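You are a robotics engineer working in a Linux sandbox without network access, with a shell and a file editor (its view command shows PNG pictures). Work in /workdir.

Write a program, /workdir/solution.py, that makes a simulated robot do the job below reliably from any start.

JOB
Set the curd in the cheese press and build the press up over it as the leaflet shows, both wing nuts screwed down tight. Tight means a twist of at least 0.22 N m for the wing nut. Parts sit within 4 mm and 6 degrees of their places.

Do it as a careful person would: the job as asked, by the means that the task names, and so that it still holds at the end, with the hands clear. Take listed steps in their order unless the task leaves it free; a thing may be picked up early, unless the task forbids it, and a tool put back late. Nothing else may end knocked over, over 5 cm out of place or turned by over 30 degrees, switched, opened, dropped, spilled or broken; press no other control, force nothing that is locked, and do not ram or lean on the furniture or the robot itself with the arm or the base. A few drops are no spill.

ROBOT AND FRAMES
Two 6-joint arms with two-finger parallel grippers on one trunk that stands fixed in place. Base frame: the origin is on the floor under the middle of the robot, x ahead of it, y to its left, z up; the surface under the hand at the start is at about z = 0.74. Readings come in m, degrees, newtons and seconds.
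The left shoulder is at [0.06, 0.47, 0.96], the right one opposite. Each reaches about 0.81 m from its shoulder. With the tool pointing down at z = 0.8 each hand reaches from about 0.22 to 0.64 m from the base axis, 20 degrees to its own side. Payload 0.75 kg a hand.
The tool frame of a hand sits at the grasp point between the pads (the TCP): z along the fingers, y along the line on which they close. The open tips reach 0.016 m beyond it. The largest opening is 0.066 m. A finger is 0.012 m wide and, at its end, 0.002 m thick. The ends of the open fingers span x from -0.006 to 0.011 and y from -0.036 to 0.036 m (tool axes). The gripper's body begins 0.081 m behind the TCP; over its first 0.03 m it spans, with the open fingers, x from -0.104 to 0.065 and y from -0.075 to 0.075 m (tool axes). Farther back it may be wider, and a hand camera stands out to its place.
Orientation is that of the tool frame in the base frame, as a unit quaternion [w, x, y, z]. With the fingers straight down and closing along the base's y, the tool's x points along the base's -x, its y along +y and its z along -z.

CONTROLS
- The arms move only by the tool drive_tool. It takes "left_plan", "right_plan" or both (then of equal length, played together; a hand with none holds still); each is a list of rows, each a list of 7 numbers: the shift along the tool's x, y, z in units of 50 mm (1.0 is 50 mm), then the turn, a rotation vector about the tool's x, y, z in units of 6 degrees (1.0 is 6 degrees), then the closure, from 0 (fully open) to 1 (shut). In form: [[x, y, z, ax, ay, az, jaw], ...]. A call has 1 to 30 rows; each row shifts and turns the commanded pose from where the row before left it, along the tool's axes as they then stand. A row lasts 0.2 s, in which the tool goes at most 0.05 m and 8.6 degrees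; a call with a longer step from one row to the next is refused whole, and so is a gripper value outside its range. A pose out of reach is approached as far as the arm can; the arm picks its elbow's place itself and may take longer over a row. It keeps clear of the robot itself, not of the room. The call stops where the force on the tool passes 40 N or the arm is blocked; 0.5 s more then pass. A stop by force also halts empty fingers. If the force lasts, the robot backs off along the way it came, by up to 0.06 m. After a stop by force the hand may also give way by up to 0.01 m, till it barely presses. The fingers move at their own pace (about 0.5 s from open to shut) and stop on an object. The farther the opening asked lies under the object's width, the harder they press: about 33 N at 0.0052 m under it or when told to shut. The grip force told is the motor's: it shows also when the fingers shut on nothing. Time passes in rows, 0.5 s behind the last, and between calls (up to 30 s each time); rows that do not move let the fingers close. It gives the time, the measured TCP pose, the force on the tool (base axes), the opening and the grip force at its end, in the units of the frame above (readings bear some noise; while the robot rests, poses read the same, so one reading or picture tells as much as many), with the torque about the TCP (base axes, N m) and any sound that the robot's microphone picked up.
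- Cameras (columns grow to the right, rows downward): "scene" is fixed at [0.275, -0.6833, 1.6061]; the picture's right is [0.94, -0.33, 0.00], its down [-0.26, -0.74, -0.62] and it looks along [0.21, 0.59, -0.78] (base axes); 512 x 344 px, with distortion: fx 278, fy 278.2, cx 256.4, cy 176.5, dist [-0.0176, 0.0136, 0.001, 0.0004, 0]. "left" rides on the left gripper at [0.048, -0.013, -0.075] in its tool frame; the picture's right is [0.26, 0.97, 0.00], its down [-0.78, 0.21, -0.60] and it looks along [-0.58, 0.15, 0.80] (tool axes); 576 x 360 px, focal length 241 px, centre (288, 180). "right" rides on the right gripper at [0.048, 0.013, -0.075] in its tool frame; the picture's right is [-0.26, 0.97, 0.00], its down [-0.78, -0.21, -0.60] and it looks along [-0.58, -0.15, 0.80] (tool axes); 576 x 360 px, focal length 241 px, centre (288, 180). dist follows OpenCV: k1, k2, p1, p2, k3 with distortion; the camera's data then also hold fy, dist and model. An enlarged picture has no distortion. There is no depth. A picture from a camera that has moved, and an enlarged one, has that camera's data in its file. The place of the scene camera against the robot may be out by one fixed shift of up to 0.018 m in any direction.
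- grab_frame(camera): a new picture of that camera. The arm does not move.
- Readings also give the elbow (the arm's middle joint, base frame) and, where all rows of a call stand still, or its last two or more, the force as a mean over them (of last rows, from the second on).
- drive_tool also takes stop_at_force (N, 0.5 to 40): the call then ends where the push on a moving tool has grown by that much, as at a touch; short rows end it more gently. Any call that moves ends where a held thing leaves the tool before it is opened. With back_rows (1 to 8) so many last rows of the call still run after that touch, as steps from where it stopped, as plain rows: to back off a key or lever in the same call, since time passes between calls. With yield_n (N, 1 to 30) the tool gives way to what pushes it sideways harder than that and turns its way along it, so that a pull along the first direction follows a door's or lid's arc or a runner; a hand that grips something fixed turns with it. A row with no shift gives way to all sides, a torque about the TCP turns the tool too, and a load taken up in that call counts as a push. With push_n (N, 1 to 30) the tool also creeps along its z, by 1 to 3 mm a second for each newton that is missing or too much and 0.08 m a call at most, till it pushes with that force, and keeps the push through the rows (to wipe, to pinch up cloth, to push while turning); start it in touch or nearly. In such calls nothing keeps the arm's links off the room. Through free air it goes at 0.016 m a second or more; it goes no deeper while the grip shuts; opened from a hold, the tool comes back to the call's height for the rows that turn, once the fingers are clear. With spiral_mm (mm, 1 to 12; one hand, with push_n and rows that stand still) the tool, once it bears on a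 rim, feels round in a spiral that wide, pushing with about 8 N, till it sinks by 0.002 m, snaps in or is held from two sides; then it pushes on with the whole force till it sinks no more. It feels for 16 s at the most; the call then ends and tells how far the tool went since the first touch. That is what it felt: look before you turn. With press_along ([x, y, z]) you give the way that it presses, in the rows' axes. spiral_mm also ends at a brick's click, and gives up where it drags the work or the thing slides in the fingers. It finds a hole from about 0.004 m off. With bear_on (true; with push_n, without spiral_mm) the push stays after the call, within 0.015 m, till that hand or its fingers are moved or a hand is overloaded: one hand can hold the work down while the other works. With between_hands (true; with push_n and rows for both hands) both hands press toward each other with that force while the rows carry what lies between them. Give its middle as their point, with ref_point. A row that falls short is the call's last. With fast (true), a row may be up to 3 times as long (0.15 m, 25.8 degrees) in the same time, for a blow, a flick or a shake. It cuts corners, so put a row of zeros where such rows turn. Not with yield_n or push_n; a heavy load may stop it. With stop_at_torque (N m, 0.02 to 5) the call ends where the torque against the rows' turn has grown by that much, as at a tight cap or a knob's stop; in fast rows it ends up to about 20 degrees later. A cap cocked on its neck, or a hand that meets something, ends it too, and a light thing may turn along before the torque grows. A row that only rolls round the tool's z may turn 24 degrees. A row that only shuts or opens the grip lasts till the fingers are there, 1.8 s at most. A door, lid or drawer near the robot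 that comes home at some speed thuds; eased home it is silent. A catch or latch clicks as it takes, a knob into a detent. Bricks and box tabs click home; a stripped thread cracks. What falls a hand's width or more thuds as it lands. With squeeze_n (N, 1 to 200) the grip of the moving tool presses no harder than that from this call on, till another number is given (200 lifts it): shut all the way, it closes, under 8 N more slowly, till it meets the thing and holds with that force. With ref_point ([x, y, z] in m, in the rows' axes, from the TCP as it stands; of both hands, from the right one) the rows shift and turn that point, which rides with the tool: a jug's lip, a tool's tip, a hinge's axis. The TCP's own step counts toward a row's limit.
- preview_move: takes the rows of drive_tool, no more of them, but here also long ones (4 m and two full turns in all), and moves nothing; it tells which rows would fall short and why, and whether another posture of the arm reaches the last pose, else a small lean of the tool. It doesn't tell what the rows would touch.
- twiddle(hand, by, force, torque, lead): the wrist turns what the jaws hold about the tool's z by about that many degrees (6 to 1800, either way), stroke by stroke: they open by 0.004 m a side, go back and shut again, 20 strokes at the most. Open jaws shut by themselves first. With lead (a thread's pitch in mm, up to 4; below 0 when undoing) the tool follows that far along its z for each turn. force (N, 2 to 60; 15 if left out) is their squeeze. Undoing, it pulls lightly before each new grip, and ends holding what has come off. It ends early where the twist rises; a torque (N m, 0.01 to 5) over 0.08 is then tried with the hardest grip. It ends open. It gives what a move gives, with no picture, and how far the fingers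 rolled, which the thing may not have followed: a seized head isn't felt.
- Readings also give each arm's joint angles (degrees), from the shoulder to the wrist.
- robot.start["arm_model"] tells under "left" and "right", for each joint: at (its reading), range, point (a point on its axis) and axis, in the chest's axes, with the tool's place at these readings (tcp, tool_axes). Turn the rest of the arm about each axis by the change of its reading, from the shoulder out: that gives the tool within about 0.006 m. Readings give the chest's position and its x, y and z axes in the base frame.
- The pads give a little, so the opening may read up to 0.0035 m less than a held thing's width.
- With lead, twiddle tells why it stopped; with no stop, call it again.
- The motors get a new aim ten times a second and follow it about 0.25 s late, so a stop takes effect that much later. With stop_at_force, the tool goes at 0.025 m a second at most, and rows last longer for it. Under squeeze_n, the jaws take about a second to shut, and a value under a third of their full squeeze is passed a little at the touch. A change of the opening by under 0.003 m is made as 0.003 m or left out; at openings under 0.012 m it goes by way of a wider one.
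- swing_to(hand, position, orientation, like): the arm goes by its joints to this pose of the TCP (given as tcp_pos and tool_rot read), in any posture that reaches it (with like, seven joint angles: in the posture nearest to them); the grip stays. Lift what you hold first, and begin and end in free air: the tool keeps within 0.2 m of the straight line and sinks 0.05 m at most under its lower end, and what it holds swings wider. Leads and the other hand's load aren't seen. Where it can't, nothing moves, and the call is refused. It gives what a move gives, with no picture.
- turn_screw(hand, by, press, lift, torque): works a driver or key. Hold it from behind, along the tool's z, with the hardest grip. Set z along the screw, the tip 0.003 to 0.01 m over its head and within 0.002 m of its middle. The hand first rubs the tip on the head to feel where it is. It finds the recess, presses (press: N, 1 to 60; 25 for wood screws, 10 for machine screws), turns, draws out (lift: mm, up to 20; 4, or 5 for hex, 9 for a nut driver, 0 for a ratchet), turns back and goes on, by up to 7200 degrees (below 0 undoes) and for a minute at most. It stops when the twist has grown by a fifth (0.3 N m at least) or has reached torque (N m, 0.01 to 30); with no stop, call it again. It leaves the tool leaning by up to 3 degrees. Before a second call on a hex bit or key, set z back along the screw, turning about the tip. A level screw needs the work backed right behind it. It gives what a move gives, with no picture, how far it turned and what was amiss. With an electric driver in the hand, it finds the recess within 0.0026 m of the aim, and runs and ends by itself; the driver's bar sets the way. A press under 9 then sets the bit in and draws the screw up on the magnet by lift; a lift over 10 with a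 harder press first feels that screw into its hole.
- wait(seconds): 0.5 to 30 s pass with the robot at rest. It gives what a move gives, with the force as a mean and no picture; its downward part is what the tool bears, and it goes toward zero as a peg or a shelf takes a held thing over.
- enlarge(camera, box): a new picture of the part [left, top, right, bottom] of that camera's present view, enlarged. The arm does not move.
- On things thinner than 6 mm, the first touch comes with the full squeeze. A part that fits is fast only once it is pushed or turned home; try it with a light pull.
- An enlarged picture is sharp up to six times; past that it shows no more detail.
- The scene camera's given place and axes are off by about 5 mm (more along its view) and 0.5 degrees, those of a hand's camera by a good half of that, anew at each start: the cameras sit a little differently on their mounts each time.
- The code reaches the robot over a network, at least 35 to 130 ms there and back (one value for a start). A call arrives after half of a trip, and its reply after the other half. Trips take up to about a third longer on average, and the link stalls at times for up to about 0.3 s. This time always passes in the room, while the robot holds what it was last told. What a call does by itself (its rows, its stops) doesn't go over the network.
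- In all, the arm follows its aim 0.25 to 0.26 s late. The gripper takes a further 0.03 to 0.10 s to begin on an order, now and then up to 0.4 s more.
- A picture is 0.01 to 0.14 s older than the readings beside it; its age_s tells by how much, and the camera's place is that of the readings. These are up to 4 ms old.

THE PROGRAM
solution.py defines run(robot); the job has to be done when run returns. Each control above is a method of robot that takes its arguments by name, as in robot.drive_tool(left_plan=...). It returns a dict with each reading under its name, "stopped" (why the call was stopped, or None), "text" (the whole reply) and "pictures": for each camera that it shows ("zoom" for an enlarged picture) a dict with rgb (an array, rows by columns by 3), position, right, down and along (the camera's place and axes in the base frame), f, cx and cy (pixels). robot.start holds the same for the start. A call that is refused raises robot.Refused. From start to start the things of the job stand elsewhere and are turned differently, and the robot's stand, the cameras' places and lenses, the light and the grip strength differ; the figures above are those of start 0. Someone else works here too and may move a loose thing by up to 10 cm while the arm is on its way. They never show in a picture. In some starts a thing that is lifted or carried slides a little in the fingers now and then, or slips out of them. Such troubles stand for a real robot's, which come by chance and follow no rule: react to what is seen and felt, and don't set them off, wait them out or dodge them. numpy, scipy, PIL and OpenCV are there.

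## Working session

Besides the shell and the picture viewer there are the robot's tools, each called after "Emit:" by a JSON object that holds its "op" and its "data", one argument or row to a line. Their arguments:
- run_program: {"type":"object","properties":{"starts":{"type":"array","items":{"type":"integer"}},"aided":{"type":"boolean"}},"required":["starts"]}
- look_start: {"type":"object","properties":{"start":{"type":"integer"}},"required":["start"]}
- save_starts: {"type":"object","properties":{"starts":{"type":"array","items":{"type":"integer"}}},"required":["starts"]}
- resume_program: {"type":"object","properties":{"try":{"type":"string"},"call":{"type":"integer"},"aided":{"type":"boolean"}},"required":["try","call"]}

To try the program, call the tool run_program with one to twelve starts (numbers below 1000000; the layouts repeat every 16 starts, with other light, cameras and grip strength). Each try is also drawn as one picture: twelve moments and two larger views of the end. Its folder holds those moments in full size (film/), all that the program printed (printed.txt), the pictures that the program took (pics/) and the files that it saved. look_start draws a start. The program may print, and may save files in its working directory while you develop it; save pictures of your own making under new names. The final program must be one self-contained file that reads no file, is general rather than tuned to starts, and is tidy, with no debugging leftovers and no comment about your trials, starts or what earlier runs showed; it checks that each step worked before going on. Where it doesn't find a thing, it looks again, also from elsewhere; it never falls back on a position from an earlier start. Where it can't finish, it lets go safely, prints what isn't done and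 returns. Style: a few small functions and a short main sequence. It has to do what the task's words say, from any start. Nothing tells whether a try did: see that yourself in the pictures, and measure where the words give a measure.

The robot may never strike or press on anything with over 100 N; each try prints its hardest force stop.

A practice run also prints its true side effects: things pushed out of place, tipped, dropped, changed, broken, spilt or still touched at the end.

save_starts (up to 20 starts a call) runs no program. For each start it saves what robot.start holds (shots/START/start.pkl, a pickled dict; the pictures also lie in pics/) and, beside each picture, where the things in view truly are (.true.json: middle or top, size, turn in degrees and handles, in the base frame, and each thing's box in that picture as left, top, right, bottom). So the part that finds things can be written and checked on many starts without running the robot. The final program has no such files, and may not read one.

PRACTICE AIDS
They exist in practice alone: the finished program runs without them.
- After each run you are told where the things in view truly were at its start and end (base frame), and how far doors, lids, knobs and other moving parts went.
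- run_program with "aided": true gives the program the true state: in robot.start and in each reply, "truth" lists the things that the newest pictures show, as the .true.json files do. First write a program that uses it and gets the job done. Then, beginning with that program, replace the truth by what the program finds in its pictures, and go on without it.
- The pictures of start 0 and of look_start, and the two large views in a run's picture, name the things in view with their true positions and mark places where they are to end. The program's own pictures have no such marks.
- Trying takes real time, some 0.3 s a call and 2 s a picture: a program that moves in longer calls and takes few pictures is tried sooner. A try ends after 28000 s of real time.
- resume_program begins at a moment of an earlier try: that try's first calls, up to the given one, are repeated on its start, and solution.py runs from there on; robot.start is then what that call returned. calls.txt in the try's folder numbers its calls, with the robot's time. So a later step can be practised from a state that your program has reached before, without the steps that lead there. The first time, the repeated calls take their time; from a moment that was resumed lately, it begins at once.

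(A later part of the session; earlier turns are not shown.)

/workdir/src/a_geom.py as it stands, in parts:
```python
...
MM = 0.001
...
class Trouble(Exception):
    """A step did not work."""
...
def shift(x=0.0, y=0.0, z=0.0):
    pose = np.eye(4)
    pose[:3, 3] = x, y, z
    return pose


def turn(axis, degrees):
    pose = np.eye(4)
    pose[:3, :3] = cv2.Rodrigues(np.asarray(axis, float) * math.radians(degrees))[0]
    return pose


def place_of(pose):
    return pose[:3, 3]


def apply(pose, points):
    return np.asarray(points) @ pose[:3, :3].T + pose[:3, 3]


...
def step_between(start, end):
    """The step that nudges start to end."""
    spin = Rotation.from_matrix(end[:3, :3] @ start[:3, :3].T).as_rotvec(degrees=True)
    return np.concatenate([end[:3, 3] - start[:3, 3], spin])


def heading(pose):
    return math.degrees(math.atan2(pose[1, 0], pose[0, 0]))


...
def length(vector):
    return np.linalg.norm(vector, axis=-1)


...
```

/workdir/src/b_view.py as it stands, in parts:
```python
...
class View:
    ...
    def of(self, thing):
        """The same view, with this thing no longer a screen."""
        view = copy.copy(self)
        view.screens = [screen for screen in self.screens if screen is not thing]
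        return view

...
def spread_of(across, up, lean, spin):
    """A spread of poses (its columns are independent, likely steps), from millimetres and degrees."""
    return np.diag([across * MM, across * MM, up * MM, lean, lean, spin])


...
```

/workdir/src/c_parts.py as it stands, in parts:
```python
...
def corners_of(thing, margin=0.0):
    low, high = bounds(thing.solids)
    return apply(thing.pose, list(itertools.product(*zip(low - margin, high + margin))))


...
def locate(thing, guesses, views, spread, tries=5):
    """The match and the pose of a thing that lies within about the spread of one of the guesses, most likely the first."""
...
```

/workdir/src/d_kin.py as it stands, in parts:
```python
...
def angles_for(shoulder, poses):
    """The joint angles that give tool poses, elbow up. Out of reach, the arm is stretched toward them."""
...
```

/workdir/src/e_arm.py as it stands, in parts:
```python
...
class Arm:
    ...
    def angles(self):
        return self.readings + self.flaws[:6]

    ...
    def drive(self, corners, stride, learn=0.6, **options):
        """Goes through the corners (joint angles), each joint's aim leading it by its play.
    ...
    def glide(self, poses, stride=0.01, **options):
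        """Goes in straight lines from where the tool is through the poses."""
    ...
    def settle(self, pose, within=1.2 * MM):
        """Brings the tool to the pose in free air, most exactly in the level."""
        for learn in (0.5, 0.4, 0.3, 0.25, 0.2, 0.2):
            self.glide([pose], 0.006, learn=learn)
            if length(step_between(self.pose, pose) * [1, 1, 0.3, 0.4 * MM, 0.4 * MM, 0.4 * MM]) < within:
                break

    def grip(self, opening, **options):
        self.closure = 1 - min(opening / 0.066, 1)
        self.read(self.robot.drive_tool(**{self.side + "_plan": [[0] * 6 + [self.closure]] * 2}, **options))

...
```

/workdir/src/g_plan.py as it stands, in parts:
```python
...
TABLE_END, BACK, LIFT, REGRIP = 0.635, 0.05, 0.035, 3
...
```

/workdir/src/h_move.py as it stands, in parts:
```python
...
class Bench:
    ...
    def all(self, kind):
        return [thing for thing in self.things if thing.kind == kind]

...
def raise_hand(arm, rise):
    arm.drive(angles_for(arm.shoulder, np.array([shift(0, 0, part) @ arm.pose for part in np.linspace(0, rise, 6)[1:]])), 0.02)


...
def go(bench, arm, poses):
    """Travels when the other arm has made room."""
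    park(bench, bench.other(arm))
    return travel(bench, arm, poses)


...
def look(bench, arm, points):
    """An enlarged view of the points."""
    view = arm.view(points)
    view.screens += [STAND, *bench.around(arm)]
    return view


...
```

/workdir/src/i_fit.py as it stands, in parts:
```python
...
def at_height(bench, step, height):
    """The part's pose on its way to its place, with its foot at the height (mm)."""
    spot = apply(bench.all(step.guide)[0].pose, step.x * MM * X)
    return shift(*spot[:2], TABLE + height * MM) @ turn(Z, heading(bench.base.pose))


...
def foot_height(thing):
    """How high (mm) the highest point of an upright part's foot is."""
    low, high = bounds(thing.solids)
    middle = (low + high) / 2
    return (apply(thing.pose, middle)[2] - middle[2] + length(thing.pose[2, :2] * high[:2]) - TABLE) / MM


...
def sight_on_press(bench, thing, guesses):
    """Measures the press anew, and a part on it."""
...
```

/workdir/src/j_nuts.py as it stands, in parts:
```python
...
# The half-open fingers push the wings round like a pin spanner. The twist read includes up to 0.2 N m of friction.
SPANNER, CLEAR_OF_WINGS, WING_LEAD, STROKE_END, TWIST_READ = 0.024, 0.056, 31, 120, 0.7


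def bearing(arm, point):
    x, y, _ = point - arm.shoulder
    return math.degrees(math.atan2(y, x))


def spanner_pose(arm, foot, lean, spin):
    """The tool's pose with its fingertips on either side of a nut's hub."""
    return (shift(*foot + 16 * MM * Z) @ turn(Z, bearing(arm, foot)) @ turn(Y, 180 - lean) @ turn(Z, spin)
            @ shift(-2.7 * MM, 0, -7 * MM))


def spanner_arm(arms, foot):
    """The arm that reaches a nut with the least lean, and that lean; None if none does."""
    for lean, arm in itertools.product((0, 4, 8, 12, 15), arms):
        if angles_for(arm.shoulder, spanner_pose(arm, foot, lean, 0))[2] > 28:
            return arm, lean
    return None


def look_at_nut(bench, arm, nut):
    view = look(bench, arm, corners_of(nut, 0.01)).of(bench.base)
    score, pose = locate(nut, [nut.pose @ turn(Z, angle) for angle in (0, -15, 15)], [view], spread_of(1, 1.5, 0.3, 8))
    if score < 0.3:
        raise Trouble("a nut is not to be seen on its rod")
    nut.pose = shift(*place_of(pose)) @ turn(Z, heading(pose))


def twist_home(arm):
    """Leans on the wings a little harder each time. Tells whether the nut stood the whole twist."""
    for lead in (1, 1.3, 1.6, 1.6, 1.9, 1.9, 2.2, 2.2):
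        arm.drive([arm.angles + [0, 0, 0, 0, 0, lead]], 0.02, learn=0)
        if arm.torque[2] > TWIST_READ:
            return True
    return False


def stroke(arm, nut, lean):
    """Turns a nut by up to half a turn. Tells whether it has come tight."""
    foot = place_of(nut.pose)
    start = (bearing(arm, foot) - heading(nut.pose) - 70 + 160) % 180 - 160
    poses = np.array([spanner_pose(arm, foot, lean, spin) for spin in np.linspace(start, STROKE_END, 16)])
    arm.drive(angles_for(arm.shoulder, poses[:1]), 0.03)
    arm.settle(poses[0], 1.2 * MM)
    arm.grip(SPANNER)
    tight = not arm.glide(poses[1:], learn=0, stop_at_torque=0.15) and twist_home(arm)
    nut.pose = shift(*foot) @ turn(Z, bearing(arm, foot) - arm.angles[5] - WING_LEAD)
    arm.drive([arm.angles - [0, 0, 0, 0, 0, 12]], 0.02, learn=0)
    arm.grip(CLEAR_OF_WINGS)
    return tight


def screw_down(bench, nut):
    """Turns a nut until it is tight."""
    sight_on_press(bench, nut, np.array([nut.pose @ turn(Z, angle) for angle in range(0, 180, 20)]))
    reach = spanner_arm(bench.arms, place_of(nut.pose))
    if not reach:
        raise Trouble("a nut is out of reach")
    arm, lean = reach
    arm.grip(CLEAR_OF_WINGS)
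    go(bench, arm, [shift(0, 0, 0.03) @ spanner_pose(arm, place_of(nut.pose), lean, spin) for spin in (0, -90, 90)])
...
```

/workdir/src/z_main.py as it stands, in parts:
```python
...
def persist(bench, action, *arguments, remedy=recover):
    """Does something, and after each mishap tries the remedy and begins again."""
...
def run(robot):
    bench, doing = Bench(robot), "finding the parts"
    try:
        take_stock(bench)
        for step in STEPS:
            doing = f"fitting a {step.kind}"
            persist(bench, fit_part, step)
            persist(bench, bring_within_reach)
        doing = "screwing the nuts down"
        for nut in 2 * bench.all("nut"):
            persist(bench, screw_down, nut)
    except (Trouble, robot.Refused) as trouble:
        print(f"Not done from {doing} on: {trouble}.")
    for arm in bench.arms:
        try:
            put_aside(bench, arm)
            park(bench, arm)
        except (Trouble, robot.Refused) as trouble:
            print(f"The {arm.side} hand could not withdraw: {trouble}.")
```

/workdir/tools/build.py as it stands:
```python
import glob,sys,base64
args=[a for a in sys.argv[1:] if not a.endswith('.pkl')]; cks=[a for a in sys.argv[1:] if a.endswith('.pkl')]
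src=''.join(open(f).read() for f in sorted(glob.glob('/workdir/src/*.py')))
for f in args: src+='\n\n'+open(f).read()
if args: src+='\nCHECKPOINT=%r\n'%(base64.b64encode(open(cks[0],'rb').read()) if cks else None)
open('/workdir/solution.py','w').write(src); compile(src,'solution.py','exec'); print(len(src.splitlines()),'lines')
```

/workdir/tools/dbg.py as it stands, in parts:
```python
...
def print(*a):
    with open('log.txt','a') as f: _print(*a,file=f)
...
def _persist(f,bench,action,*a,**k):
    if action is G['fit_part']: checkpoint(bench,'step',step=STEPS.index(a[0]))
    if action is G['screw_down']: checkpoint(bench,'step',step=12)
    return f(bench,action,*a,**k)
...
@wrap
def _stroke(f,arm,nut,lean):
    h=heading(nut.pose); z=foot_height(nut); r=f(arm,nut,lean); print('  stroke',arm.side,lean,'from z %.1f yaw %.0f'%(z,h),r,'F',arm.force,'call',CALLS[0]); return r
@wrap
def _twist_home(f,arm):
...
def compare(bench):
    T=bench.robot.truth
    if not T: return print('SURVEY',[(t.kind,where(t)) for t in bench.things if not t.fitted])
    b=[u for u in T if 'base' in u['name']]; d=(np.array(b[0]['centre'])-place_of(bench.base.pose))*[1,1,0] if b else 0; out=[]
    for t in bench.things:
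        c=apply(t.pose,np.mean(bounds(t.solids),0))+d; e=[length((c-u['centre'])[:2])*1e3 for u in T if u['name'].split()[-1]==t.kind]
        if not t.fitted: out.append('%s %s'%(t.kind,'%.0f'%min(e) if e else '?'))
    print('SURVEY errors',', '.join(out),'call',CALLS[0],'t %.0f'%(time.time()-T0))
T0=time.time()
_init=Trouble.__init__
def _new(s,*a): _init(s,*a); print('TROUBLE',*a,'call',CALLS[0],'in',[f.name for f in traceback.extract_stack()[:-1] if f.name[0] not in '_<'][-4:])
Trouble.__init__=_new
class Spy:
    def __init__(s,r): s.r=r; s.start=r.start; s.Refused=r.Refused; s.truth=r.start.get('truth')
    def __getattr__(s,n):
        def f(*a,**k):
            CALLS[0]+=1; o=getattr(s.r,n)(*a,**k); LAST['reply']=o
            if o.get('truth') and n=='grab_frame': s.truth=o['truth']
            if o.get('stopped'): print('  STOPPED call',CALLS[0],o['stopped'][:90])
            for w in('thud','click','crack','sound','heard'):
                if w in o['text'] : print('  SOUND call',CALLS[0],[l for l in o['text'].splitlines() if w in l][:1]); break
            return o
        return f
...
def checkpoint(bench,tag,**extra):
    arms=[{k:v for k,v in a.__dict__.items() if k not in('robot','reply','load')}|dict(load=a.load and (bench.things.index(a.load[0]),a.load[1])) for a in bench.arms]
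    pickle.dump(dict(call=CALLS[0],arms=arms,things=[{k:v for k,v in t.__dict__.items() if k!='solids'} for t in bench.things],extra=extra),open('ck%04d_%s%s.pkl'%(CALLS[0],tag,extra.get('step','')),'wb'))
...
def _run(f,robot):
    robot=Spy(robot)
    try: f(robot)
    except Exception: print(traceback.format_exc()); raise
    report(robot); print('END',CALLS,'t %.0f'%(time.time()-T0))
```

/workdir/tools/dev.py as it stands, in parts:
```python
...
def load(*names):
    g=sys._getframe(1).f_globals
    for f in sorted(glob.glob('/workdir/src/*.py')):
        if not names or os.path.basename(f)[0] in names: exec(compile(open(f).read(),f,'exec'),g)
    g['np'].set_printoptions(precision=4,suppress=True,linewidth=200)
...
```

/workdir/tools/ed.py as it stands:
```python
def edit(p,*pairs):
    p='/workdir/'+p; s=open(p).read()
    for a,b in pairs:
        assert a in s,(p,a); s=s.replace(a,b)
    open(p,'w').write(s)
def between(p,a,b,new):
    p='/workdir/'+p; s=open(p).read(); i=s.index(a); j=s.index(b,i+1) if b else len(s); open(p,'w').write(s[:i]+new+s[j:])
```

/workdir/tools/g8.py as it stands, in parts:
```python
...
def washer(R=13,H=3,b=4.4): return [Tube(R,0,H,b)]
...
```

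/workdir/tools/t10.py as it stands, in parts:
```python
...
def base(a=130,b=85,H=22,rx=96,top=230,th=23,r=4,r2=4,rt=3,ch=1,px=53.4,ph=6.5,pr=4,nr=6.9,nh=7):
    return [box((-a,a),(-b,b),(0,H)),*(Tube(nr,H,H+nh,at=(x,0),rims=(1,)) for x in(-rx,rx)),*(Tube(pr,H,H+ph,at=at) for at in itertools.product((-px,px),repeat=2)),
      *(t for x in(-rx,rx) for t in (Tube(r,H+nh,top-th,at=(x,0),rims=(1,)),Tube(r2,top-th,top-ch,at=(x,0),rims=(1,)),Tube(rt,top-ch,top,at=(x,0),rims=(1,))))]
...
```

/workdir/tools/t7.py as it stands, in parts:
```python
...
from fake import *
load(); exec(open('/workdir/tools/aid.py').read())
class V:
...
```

```bash
cd /workdir; cat > /tmp/e.py <<'EOF'
import sys; sys.path.insert(0,'/workdir/tools')
from ed import *
between('src/j_nuts.py','def look_at_nut',None,'''def look_at_nut(bench, arm, nut):
    """The nut's pose as the hand over it sees it."""
    view = look(bench, arm, corners_of(nut, 0.01)).of(bench.base)
    score, pose = locate(nut, [nut.pose @ turn(Z, angle) for angle in (0, -15, 15)], [view], spread_of(1.2, 1.5, 0.3, 8))
    if score < 0.3:
        raise Trouble("a nut is not to be seen on its rod")
    return shift(*place_of(pose)) @ turn(Z, heading(pose))


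def twist_home(arm):
    """Leans on the wings a little harder each time. Tells whether the nut stood the whole twist."""
    for lead in (1.5, 2, 2.5, 3, 3, 3, 3):
        arm.drive([arm.angles + [0, 0, 0, 0, 0, lead]], 0.02, learn=0)
        if arm.torque[2] > TWIST_READ:
            return True
    return False


def stroke(bench, arm, nut, lean):
    """Turns a nut by up to half a turn. Tells whether it has come tight."""
    seen = look_at_nut(bench, arm, nut)
    foot = place_of(seen)
    start = (bearing(arm, foot) - heading(seen) - 70 + 160) % 180 - 160
    poses = np.array([spanner_pose(arm, foot, lean, spin) for spin in np.linspace(start, STROKE_END, 16)])
    arm.drive(angles_for(arm.shoulder, poses[:1]), 0.03)
    arm.settle(poses[0], 1.2 * MM)
    arm.grip(SPANNER)
    tight = not arm.glide(poses[1:], learn=0, stop_at_torque=TWIST_STOP) and twist_home(arm)
    turned = max(arm.angles[5] - start - 70 + WING_LEAD, 0)
    nut.pose = shift(0, 0, -turned / 360 * PITCH * MM) @ nut.pose @ turn(Z, heading(seen) - heading(nut.pose) - turned)
    arm.drive([arm.angles - [0, 0, 0, 0, 0, 12]], 0.02, learn=0)
    arm.grip(CLEAR_OF_WINGS)
    return tight


def sight_nut(bench, nut):
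    """Measures a nut on its rod. Gives its height (mm) over the place where its washer belongs."""
    sight_on_press(bench, nut, np.array([nut.pose @ turn(Z, angle) for angle in range(0, 180, 20)]))
    return foot_height(nut) - WASHER_TOP


def turn_nut(bench, nut, strokes):
    """Gives a nut so many strokes at the most. Tells whether it has come tight."""
    reach = spanner_arm(bench.arms, place_of(nut.pose))
    if not reach:
        raise Trouble("a nut is out of reach")
    arm, lean = reach
    arm.grip(CLEAR_OF_WINGS)
    go(bench, arm, [shift(0, 0, 0.03) @ spanner_pose(arm, place_of(nut.pose), lean, spin) for spin in (90, 0, -90)])
    tight = any(stroke(bench, arm, nut, lean) for _ in range(strokes))
    raise_hand(arm, LIFT)
    return tight


def run_down(bench, nut):
    """Runs a nut down to its washer."""
    for _ in range(3):
        gap = sight_nut(bench, nut)
        if gap < 1.5:
            return
        turn_nut(bench, nut, round(2 * gap / PITCH))
    raise Trouble("a nut does not go down its rod")


def tighten(bench, nuts):
    """Works the nuts by turns, so that the bars stay level, until each has stood the twist with the other tight."""
    results = []
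    for nut in 6 * nuts:
        gap = sight_nut(bench, nut)
        results.append(turn_nut(bench, nut, 3) and abs(gap) < 3.5)
        if sum(results[-3:]) == 3:
            return
    raise Trouble("the nuts do not come tight")
''')
edit('src/j_nuts.py',('''SPANNER, CLEAR_OF_WINGS, WING_LEAD, STROKE_END, TWIST_READ = 0.024, 0.056, 31, 120, 0.7
''','''SPANNER, CLEAR_OF_WINGS, WING_LEAD, STROKE_END = 0.024, 0.056, 31, 120
TWIST_STOP, TWIST_READ, PITCH, WASHER_TOP = 0.4, 0.6, 1.25, 216
'''))
edit('src/z_main.py',('''        for nut in 2 * bench.all("nut"):
            persist(bench, screw_down, nut)
''','''        for nut in bench.all("nut"):
            persist(bench, run_down, nut)
        persist(bench, tighten, bench.all("nut"))
'''))
edit('src/i_fit.py',('''    """The part's pose on its way to its place, with its foot at the height (mm)."""
    spot = apply(bench.all(step.guide)[0].pose, step.x * MM * X)
''','''    """The part's pose on its way to its place, with its foot at the height (mm). It uses its play to keep to the middle."""
    guide = bench.all(step.guide)[0].pose
    spot = apply(guide, step.x * MM * X) + np.clip(place_of(bench.base.pose - guide), -0.6 * MM, 0.6 * MM)
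'''))
edit('tools/dbg.py',("    if action is G['screw_down']: checkpoint(bench,'step',step=12)","    if action is G['run_down']: checkpoint(bench,'step',step=12)\n    if action is G['tighten']: checkpoint(bench,'step',step=13)"),
('''def _stroke(f,arm,nut,lean):
    h=heading(nut.pose); z=foot_height(nut); r=f(arm,nut,lean); print('  stroke',arm.side,lean,'from z %.1f yaw %.0f'%(z,h),r,'F',arm.force,'call',CALLS[0]); return r
''','''def _stroke(f,bench,arm,nut,lean):
    h=heading(nut.pose); z=foot_height(nut); r=f(bench,arm,nut,lean)
    T=[t for t in LAST.get('zoom') or [] if t['name'] in('wing nut','brass washer') and length(np.array(t['centre'][:2])-nut.pose[:2,3])<.02]
    print('  stroke',arm.side,lean,'from z %.1f yaw %.0f'%(z,h),'seen',LAST['seen'],r,'end torque',LAST.get('tq'),'true before',[(round(t['foot_top_z'][0]*1e3-740),t['yaw'],t['tilt']) for t in T],'call',CALLS[0],'t %.0f'%(time.time()-T0)); return r
@wrap
def _look_at_nut(f,bench,arm,nut):
    p=f(bench,arm,nut); LAST['seen']=(step_between(nut.pose,p)*U)[[0,1,2,5]].round(1); return p
'''),
("            CALLS[0]+=1; o=getattr(s.r,n)(*a,**k); LAST['reply']=o\n","""            if time.time()-T0>CAP: print('CAP reached'); raise Cap()
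            CALLS[0]+=1; o=getattr(s.r,n)(*a,**k); LAST['reply']=o
            if n=='enlarge': LAST['zoom']=o.get('truth')
            if 'stop_at_torque' in k: LAST['tq']=o[('left' if 'left_plan' in k else 'right')+'_torque'][2]
"""),
("class Spy:","CAP=6000\nclass Cap(Exception): pass\nclass Spy:"),
("    except Exception: print(traceback.format_exc()); raise\n","    except Cap: G['CAP']+=100\n    except Exception: print(traceback.format_exc()); raise\n"),
("        if not T: return print('SURVEY'","        if not T: return print('SURVEY'") if 0 else ("T0=time.time()\n","T0=time.time()\n"))
EOF
python3 /tmp/e.py; grep -n "T0" tools/dbg.py | head -3; head -3 runs/030_start1/calls.txt; sed -n '1028,1034p' runs/030_start1/calls.txt; python3 - <<'EOF'
import pickle
c=pickle.load(open('/workdir/runs/030_start1/ck1031_step12.pkl','rb')); print(c['call'],c['extra'],[(t['kind'],t['fitted']) for t in c['things']])
EOF
```

```text
64:    print('  stroke',arm.side,lean,'from z %.1f yaw %.0f'%(z,h),'seen',LAST['seen'],r,'end torque',LAST.get('tq'),'true before',[(round(t['foot_top_z'][0]*1e3-740),t['yaw'],t['tilt']) for t in T],'call',CALLS[0],'t %.0f'%(time.time()-T0)); return r
88:    print('SURVEY errors',', '.join(out),'call',CALLS[0],'t %.0f'%(time.time()-T0))
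89:T0=time.time()
1 1.7 s drive_tool
2 3.2 s drive_tool
3 6.0 s drive_tool
1028 1796.0 s drive_tool
1029 1796.0 s enlarge
1030 1796.1 s enlarge
1031 1797.2 s grab_frame
1032 1800.3 s drive_tool
1033 1805.2 s drive_tool
1034 1805.3 s enlarge
1031 {'step': 12} [('base', True), ('leaflet', False), ('board', False), ('dish', True), ('hoop', True), ('bar', True), ('bar', True), ('block', True), ('washer', True), ('washer', True), ('spring', True), ('follower', True), ('spring', True), ('nut', True), ('nut', True)]
```

```bash
cd /workdir; sed -i 's/^CAP=6000/CAP=6500/' tools/dbg.py; python3 tools/build.py tools/dbg.py; python3 -m pyflakes solution.py 2>/dev/null | head
```

```text
1857 lines
```

Emit:
{"op": "run_program", "data": {
  "starts": [0,2,3,4,7,8,9,10,12,13,14,15],
  "aided": true
}}

```text
start 0: the simulator could not run this start; take another

start 2: the simulator could not run this start; take another

start 3: the program ran to its end; ended at 3069 s after 1387 calls; force stops 0; side effects: none; picture: runs/031_start3/film.png
truly, at the start (base frame, m): press base middle [0.393, 0.031, 0.857], turned -93.0 degrees; whey dish middle [0.28, 0.263, 0.752], turned -91.0 degrees; curd hoop middle [0.58, 0.236, 0.777], turned 161.0 degrees; round follower middle [0.522, 0.427, 0.756], turned 103.0 degrees; pusher block middle [0.325, 0.443, 0.762], turned 125.0 degrees; cross bar middle [0.269, -0.268, 0.749], turned -86.0 degrees; coil spring middle [0.579, -0.141, 0.76], turned -81.0 degrees; coil spring middle [0.232, 0.04, 0.76], turned 133.0 degrees; cross bar middle [0.351, -0.269, 0.749], turned -96.0 degrees; brass washer middle [0.487, -0.249, 0.757], turned -90.0 degrees; brass washer middle [0.487, -0.304, 0.757], turned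 -90.0 degrees; wing nut middle [0.529, -0.194, 0.748], turned 144.0 degrees; wing nut middle [0.568, -0.353, 0.748], turned 42.0 degrees; press parts board middle [0.463, -0.228, 0.751], turned -90.0 degrees; leaflet middle [0.73, -0.301, 0.873], turned -88.0 degrees
truly, at the end (base frame, m): press base middle [0.392, 0.029, 0.857], turned -95.0 degrees; whey dish middle [0.392, 0.027, 0.777], turned -142.0 degrees; curd hoop middle [0.392, 0.027, 0.807], turned 112.0 degrees; round follower middle [0.393, 0.027, 0.833], turned 53.0 degrees; pusher block middle [0.393, 0.027, 0.854], turned 70.0 degrees; cross bar middle [0.392, 0.03, 0.943], turned 85.0 degrees; coil spring middle [0.384, -0.065, 0.914], turned -57.0 degrees; coil spring middle [0.4, 0.124, 0.915], turned 153.0 degrees; cross bar middle [0.392, 0.029, 0.885], turned 85.0 degrees; brass washer middle [0.4, 0.124, 0.954], turned -126.0 degrees; brass washer middle [0.384, -0.066, 0.953], turned -57.0 degrees; wing nut middle [0.399, 0.124, 0.966], turned 100.0 degrees; wing nut middle [0.384, -0.066, 0.965], turned -24.0 degrees

start 4: the program ran to its end; ended at 3675 s after 1693 calls; force stops 0; side effects: none; picture: runs/031_start4/film.png
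truly, at the start (base frame, m): press base middle [0.37, 0.042, 0.857], turned -92.0 degrees; whey dish middle [0.386, 0.283, 0.752], turned -108.0 degrees; curd hoop middle [0.699, 0.184, 0.777], turned 28.0 degrees; round follower middle [0.649, 0.397, 0.756], turned 118.0 degrees; pusher block middle [0.352, 0.422, 0.762], turned -2.0 degrees; cross bar middle [0.278, -0.291, 0.749], turned 85.0 degrees; coil spring middle [0.449, -0.34, 0.76], turned -82.0 degrees; coil spring middle [0.628, 0.024, 0.76], turned -82.0 degrees; cross bar middle [0.372, -0.234, 0.749], turned -75.0 degrees; brass washer middle [0.584, -0.244, 0.757], turned -87.0 degrees; brass washer middle [0.587, -0.299, 0.757], turned -87.0 degrees; wing nut middle [0.45, -0.393, 0.748], turned 155.0 degrees; wing nut middle [0.5, -0.029, 0.748], turned -172.0 degrees; press parts board middle [0.558, -0.226, 0.751], turned -87.0 degrees
truly, at the end (base frame, m): press base middle [0.37, 0.042, 0.857], turned -92.0 degrees; whey dish middle [0.368, 0.042, 0.778], turned -144.0 degrees; curd hoop middle [0.368, 0.042, 0.807], turned 25.0 degrees; round follower middle [0.368, 0.042, 0.834], turned 55.0 degrees; pusher block middle [0.368, 0.042, 0.854], turned -33.0 degrees; cross bar middle [0.369, 0.041, 0.944], turned -91.0 degrees; coil spring middle [0.367, -0.053, 0.915], turned -9.0 degrees; coil spring middle [0.372, 0.137, 0.915], turned 156.0 degrees; cross bar middle [0.369, 0.042, 0.886], turned -91.0 degrees; brass washer middle [0.372, 0.137, 0.954], turned -98.0 degrees; brass washer middle [0.564, -0.299, 0.754], turned -97.0 degrees; wing nut middle [0.45, -0.393, 0.748], turned 155.0 degrees; wing nut middle [0.5, -0.029, 0.748], turned -172.0 degrees

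start 7: the program ran to its end; ended at 4258 s after 1713 calls; force stops 0; side effects: none; picture: runs/031_start7/film.png
truly, at the start (base frame, m): press base middle [0.465, 0.05, 0.857], turned -90.0 degrees; whey dish middle [0.344, 0.277, 0.752], turned 96.0 degrees; curd hoop middle [0.652, 0.079, 0.777], turned -15.0 degrees; round follower middle [0.446, 0.463, 0.756], turned 115.0 degrees; pusher block middle [0.301, 0.424, 0.762], turned -61.0 degrees; cross bar middle [0.306, -0.166, 0.749], turned 89.0 degrees; coil spring middle [0.496, -0.373, 0.76], turned -56.0 degrees; coil spring middle [0.607, -0.068, 0.76], turned 17.0 degrees; cross bar middle [0.383, -0.278, 0.749], turned -102.0 degrees; brass washer middle [0.553, -0.244, 0.757], turned -86.0 degrees; brass washer middle [0.557, -0.299, 0.757], turned -86.0 degrees; wing nut middle [0.589, -0.373, 0.748], turned -23.0 degrees; press parts board middle [0.527, -0.226, 0.751], turned -86.0 degrees; leaflet middle [0.762, -0.272, 0.873], turned -90.0 degrees
truly, at the end (base frame, m): press base middle [0.467, 0.054, 0.857], turned -93.0 degrees; whey dish middle [0.467, 0.054, 0.778], turned 61.0 degrees; curd hoop middle [0.466, 0.055, 0.807], turned 13.0 degrees; round follower middle [0.465, 0.054, 0.834], turned 53.0 degrees; pusher block middle [0.465, 0.054, 0.854], turned -170.0 degrees; cross bar middle [0.468, 0.053, 0.886], turned 87.0 degrees; coil spring middle [0.463, -0.041, 0.915], turned -179.0 degrees; coil spring middle [0.473, 0.149, 0.915], turned -8.0 degrees; cross bar middle [0.467, 0.053, 0.944], turned 87.0 degrees; brass washer middle [0.473, 0.149, 0.954], turned -12.0 degrees; brass washer middle [0.462, -0.041, 0.954], turned -72.0 degrees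; wing nut middle [0.524, -0.104, 0.748], turned 178.0 degrees; wing nut middle [0.469, 0.119, 0.96], turned 15.0 degrees

start 8: the program ran to its end; ended at 3123 s after 1073 calls; force stops 0; side effects: none; picture: runs/031_start8/film.png
truly, at the start (base frame, m): press base middle [0.435, 0.047, 0.857], turned -91.0 degrees; whey dish middle [0.397, 0.295, 0.752], turned -85.0 degrees; curd hoop middle [0.664, 0.076, 0.777], turned 11.0 degrees; round follower middle [0.663, 0.306, 0.756], turned -111.0 degrees; pusher block middle [0.377, 0.435, 0.762], turned 148.0 degrees; cross bar middle [0.265, -0.201, 0.749], turned -95.0 degrees; coil spring middle [0.3, 0.123, 0.76], turned -129.0 degrees; coil spring middle [0.605, -0.173, 0.76], turned -10.0 degrees; cross bar middle [0.404, -0.251, 0.749], turned -96.0 degrees; brass washer middle [0.535, -0.282, 0.757], turned -86.0 degrees; brass washer middle [0.539, -0.337, 0.757], turned -86.0 degrees; wing nut middle [0.613, -0.101, 0.748], turned 23.0 degrees; wing nut middle [0.482, -0.274, 0.756], turned -90.0 degrees; press parts board middle [0.509, -0.264, 0.751], turned -86.0 degrees
truly, at the end (base frame, m): press base middle [0.428, 0.053, 0.857], turned -94.0 degrees; whey dish middle [0.445, 0.115, 0.835], turned 139.0 degrees; curd hoop middle [0.664, 0.076, 0.777], turned 11.0 degrees; round follower middle [0.663, 0.306, 0.756], turned -111.0 degrees; pusher block middle [0.377, 0.435, 0.762], turned 148.0 degrees; cross bar middle [0.265, -0.201, 0.749], turned -95.0 degrees; coil spring middle [0.3, 0.123, 0.76], turned -129.0 degrees; coil spring middle [0.605, -0.173, 0.76], turned -10.0 degrees; cross bar middle [0.404, -0.251, 0.749], turned -96.0 degrees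; brass washer middle [0.535, -0.282, 0.757], turned -86.0 degrees; brass washer middle [0.539, -0.337, 0.757], turned -86.0 degrees; wing nut middle [0.613, -0.101, 0.748], turned 23.0 degrees; wing nut middle [0.482, -0.274, 0.756], turned -90.0 degrees

start 9: the simulator could not run this start; take another

start 10: the program ran to its end; ended at 2305 s after 823 calls; force stops 0; side effects: none; picture: runs/031_start10/film.png
truly, at the start (base frame, m): press base middle [0.364, 0.0, 0.857], turned -111.0 degrees; whey dish middle [0.294, 0.246, 0.752], turned -91.0 degrees; curd hoop middle [0.658, 0.076, 0.777], turned 41.0 degrees; round follower middle [0.376, 0.48, 0.756], turned 54.0 degrees; pusher block middle [0.564, 0.206, 0.762], turned 143.0 degrees; cross bar middle [0.273, -0.303, 0.749], turned -75.0 degrees; coil spring middle [0.542, -0.168, 0.76], turned 58.0 degrees; coil spring middle [0.573, -0.281, 0.76], turned -150.0 degrees; cross bar middle [0.363, -0.297, 0.749], turned -90.0 degrees; brass washer middle [0.479, -0.304, 0.757], turned -87.0 degrees; brass washer middle [0.482, -0.359, 0.757], turned -87.0 degrees; wing nut middle [0.55, -0.234, 0.748], turned -18.0 degrees; wing nut middle [0.547, -0.057, 0.748], turned 129.0 degrees; press parts board middle [0.453, -0.285, 0.751], turned -87.0 degrees; leaflet middle [0.718, -0.232, 0.873], turned -88.0 degrees
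truly, at the end (base frame, m): press base middle [0.364, 0.0, 0.857], turned -111.0 degrees; whey dish middle [0.363, 0.081, 0.836], turned 154.0 degrees; curd hoop middle [0.658, 0.076, 0.777], turned 41.0 degrees; round follower middle [0.376, 0.48, 0.756], turned 54.0 degrees; pusher block middle [0.564, 0.206, 0.762], turned 143.0 degrees; cross bar middle [0.273, -0.303, 0.749], turned -75.0 degrees; coil spring middle [0.542, -0.168, 0.76], turned 58.0 degrees; coil spring middle [0.573, -0.281, 0.76], turned -150.0 degrees; cross bar middle [0.363, -0.297, 0.749], turned -90.0 degrees; brass washer middle [0.479, -0.304, 0.757], turned -87.0 degrees; brass washer middle [0.482, -0.359, 0.757], turned -87.0 degrees; wing nut middle [0.55, -0.234, 0.748], turned -18.0 degrees; wing nut middle [0.547, -0.057, 0.748], turned 129.0 degrees

start 12: the program did not end by itself; ended at 426 s after 146 calls; force stops 0; side effects: none; picture: runs/031_start12/film.png
truly, at the start (base frame, m): press base middle [0.548, 0.032, 0.857], turned 7.0 degrees; whey dish middle [0.28, 0.254, 0.752], turned -88.0 degrees; curd hoop middle [0.501, 0.22, 0.777], turned 18.0 degrees; round follower middle [0.415, 0.411, 0.756], turned -43.0 degrees; pusher block middle [0.23, 0.009, 0.762], turned -117.0 degrees; cross bar middle [0.396, -0.117, 0.749], turned -3.0 degrees; coil spring middle [0.467, -0.455, 0.76], turned 24.0 degrees; cross bar middle [0.317, -0.351, 0.749], turned 79.0 degrees; brass washer middle [0.49, -0.305, 0.757], turned -90.0 degrees; brass washer middle [0.49, -0.36, 0.757], turned -90.0 degrees; wing nut middle [0.327, 0.045, 0.748], turned 160.0 degrees; wing nut middle [0.407, -0.425, 0.748], turned 110.0 degrees; press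 parts board middle [0.465, -0.285, 0.751], turned -90.0 degrees
truly, at the end (base frame, m): press base middle [0.548, 0.032, 0.857], turned 7.0 degrees; whey dish middle [0.28, 0.254, 0.752], turned -88.0 degrees; curd hoop middle [0.501, 0.22, 0.777], turned 18.0 degrees; round follower middle [0.415, 0.411, 0.756], turned -43.0 degrees; pusher block middle [0.23, 0.009, 0.762], turned -117.0 degrees; cross bar middle [0.396, -0.117, 0.749], turned -3.0 degrees; coil spring middle [0.467, -0.455, 0.76], turned 24.0 degrees; coil spring middle [0.559, -0.178, 0.76], turned 98.0 degrees; cross bar middle [0.317, -0.351, 0.749], turned 79.0 degrees; brass washer middle [0.49, -0.305, 0.757], turned -90.0 degrees; brass washer middle [0.49, -0.36, 0.757], turned -90.0 degrees; wing nut middle [0.327, 0.045, 0.748], turned 160.0 degrees; wing nut middle [0.407, -0.425, 0.748], turned 110.0 degrees; press parts board middle [0.465, -0.285, 0.751], turned -90.0 degrees

start 13: the program ran to its end; ended at 3608 s after 1053 calls; force stops 0; side effects: none; picture: runs/031_start13/film.png
truly, at the start (base frame, m): press base middle [0.382, -0.022, 0.857], turned 92.0 degrees; whey dish middle [0.314, 0.249, 0.752], turned -97.0 degrees; curd hoop middle [0.643, 0.228, 0.777], turned 32.0 degrees; round follower middle [0.645, 0.44, 0.756], turned -75.0 degrees; pusher block middle [0.329, 0.476, 0.762], turned -19.0 degrees; cross bar middle [0.329, -0.331, 0.749], turned -79.0 degrees; coil spring middle [0.511, 0.032, 0.76], turned 87.0 degrees; coil spring middle [0.445, -0.331, 0.757], turned -43.0 degrees; cross bar middle [0.409, -0.3, 0.749], turned -92.0 degrees; brass washer middle [0.54, -0.305, 0.757], turned -90.0 degrees; brass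 washer middle [0.54, -0.36, 0.757], turned -90.0 degrees; wing nut middle [0.573, 0.04, 0.748], turned -146.0 degrees; press parts board middle [0.515, -0.285, 0.751], turned -90.0 degrees
truly, at the end (base frame, m): press base middle [0.382, -0.022, 0.857], turned 92.0 degrees; whey dish middle [0.314, 0.249, 0.752], turned -97.0 degrees; curd hoop middle [0.643, 0.228, 0.777], turned 32.0 degrees; round follower middle [0.645, 0.44, 0.756], turned -75.0 degrees; pusher block middle [0.329, 0.476, 0.762], turned -19.0 degrees; cross bar middle [0.329, -0.331, 0.749], turned -79.0 degrees; coil spring middle [0.511, 0.032, 0.76], turned 87.0 degrees; coil spring middle [0.445, -0.331, 0.757], turned -43.0 degrees; cross bar middle [0.409, -0.3, 0.749], turned -92.0 degrees; brass washer middle [0.54, -0.305, 0.757], turned -90.0 degrees; brass washer middle [0.54, -0.36, 0.757], turned -90.0 degrees; wing nut middle [0.573, 0.04, 0.748], turned -146.0 degrees; wing nut middle [0.485, -0.402, 0.751], turned 120.0 degrees

start 14: the program ran to its end; ended at 3824 s after 1726 calls; force stops 1, the hardest at 40 N; side effects: none; picture: runs/031_start14/film.png
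truly, at the start (base frame, m): press base middle [0.461, 0.036, 0.857], turned -18.0 degrees; whey dish middle [0.301, 0.331, 0.752], turned -85.0 degrees; curd hoop middle [0.528, 0.254, 0.777], turned -78.0 degrees; round follower middle [0.555, 0.509, 0.756], turned -15.0 degrees; pusher block middle [0.27, 0.514, 0.762], turned -178.0 degrees; cross bar middle [0.268, -0.269, 0.749], turned 77.0 degrees; coil spring middle [0.263, 0.105, 0.76], turned 65.0 degrees; coil spring middle [0.262, -0.014, 0.76], turned 138.0 degrees; cross bar middle [0.36, -0.24, 0.749], turned -90.0 degrees; brass washer middle [0.49, -0.255, 0.757], turned -90.0 degrees; brass washer middle [0.49, -0.31, 0.757], turned -90.0 degrees; wing nut middle [0.409, -0.242, 0.748], turned 49.0 degrees; wing nut middle [0.549, -0.157, 0.748], turned 179.0 degrees; press parts board middle [0.465, -0.235, 0.751], turned -90.0 degrees; leaflet middle [0.743, -0.216, 0.873], turned -91.0 degrees
truly, at the end (base frame, m): press base middle [0.385, 0.166, 0.857], turned -38.0 degrees; whey dish middle [0.386, 0.165, 0.778], turned 116.0 degrees; curd hoop middle [0.386, 0.166, 0.807], turned -99.0 degrees; round follower middle [0.387, 0.165, 0.834], turned -99.0 degrees; pusher block middle [0.387, 0.164, 0.854], turned 100.0 degrees; cross bar middle [0.384, 0.166, 0.944], turned 142.0 degrees; coil spring middle [0.31, 0.224, 0.914], turned 73.0 degrees; coil spring middle [0.459, 0.108, 0.915], turned 165.0 degrees; cross bar middle [0.386, 0.166, 0.886], turned 142.0 degrees; brass washer middle [0.31, 0.224, 0.953], turned 106.0 degrees; brass washer middle [0.46, 0.107, 0.955], turned 29.0 degrees; wing nut middle [0.46, 0.107, 0.967], turned 68.0 degrees; wing nut middle [0.311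, 0.225, 0.965], turned -101.0 degrees

start 15: the program ran to its end; ended at 4254 s after 1756 calls; force stops 3, the hardest at 42 N; side effects: none; picture: runs/031_start15/film.png
truly, at the start (base frame, m): press base middle [0.473, -0.001, 0.857], turned -94.0 degrees; whey dish middle [0.372, 0.24, 0.752], turned -81.0 degrees; curd hoop middle [0.688, 0.126, 0.777], turned -81.0 degrees; round follower middle [0.638, 0.302, 0.756], turned 177.0 degrees; pusher block middle [0.536, 0.501, 0.762], turned 128.0 degrees; cross bar middle [0.298, -0.19, 0.749], turned 81.0 degrees; coil spring middle [0.305, -0.008, 0.76], turned -39.0 degrees; coil spring middle [0.6, -0.041, 0.76], turned -48.0 degrees; cross bar middle [0.399, -0.312, 0.749], turned -83.0 degrees; brass washer middle [0.545, -0.308, 0.757], turned -81.0 degrees; brass washer middle [0.554, -0.363, 0.757], turned -81.0 degrees; wing nut middle [0.549, -0.414, 0.748], turned -59.0 degrees; wing nut middle [0.476, -0.315, 0.756], turned -105.0 degrees; press parts board middle [0.517, -0.292, 0.751], turned -81.0 degrees; leaflet middle [0.757, -0.24, 0.873], turned -84.0 degrees
truly, at the end (base frame, m): press base middle [0.473, -0.001, 0.857], turned -94.0 degrees; whey dish middle [0.473, 0.0, 0.778], turned -89.0 degrees; curd hoop middle [0.474, 0.0, 0.807], turned -131.0 degrees; round follower middle [0.476, -0.001, 0.834], turned 123.0 degrees; pusher block middle [0.476, -0.001, 0.854], turned 64.0 degrees; cross bar middle [0.344, -0.477, 0.749], turned 0.0 degrees; coil spring middle [0.454, -0.1, 0.915], turned -25.0 degrees; coil spring middle [0.479, 0.094, 0.915], turned 17.0 degrees; cross bar middle [0.473, 0.0, 0.886], turned 86.0 degrees; brass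 washer middle [0.545, -0.308, 0.757], turned -81.0 degrees; brass washer middle [0.554, -0.363, 0.757], turned -81.0 degrees; wing nut middle [0.549, -0.414, 0.748], turned -59.0 degrees; wing nut middle [0.476, -0.315, 0.756], turned -105.0 degrees
```

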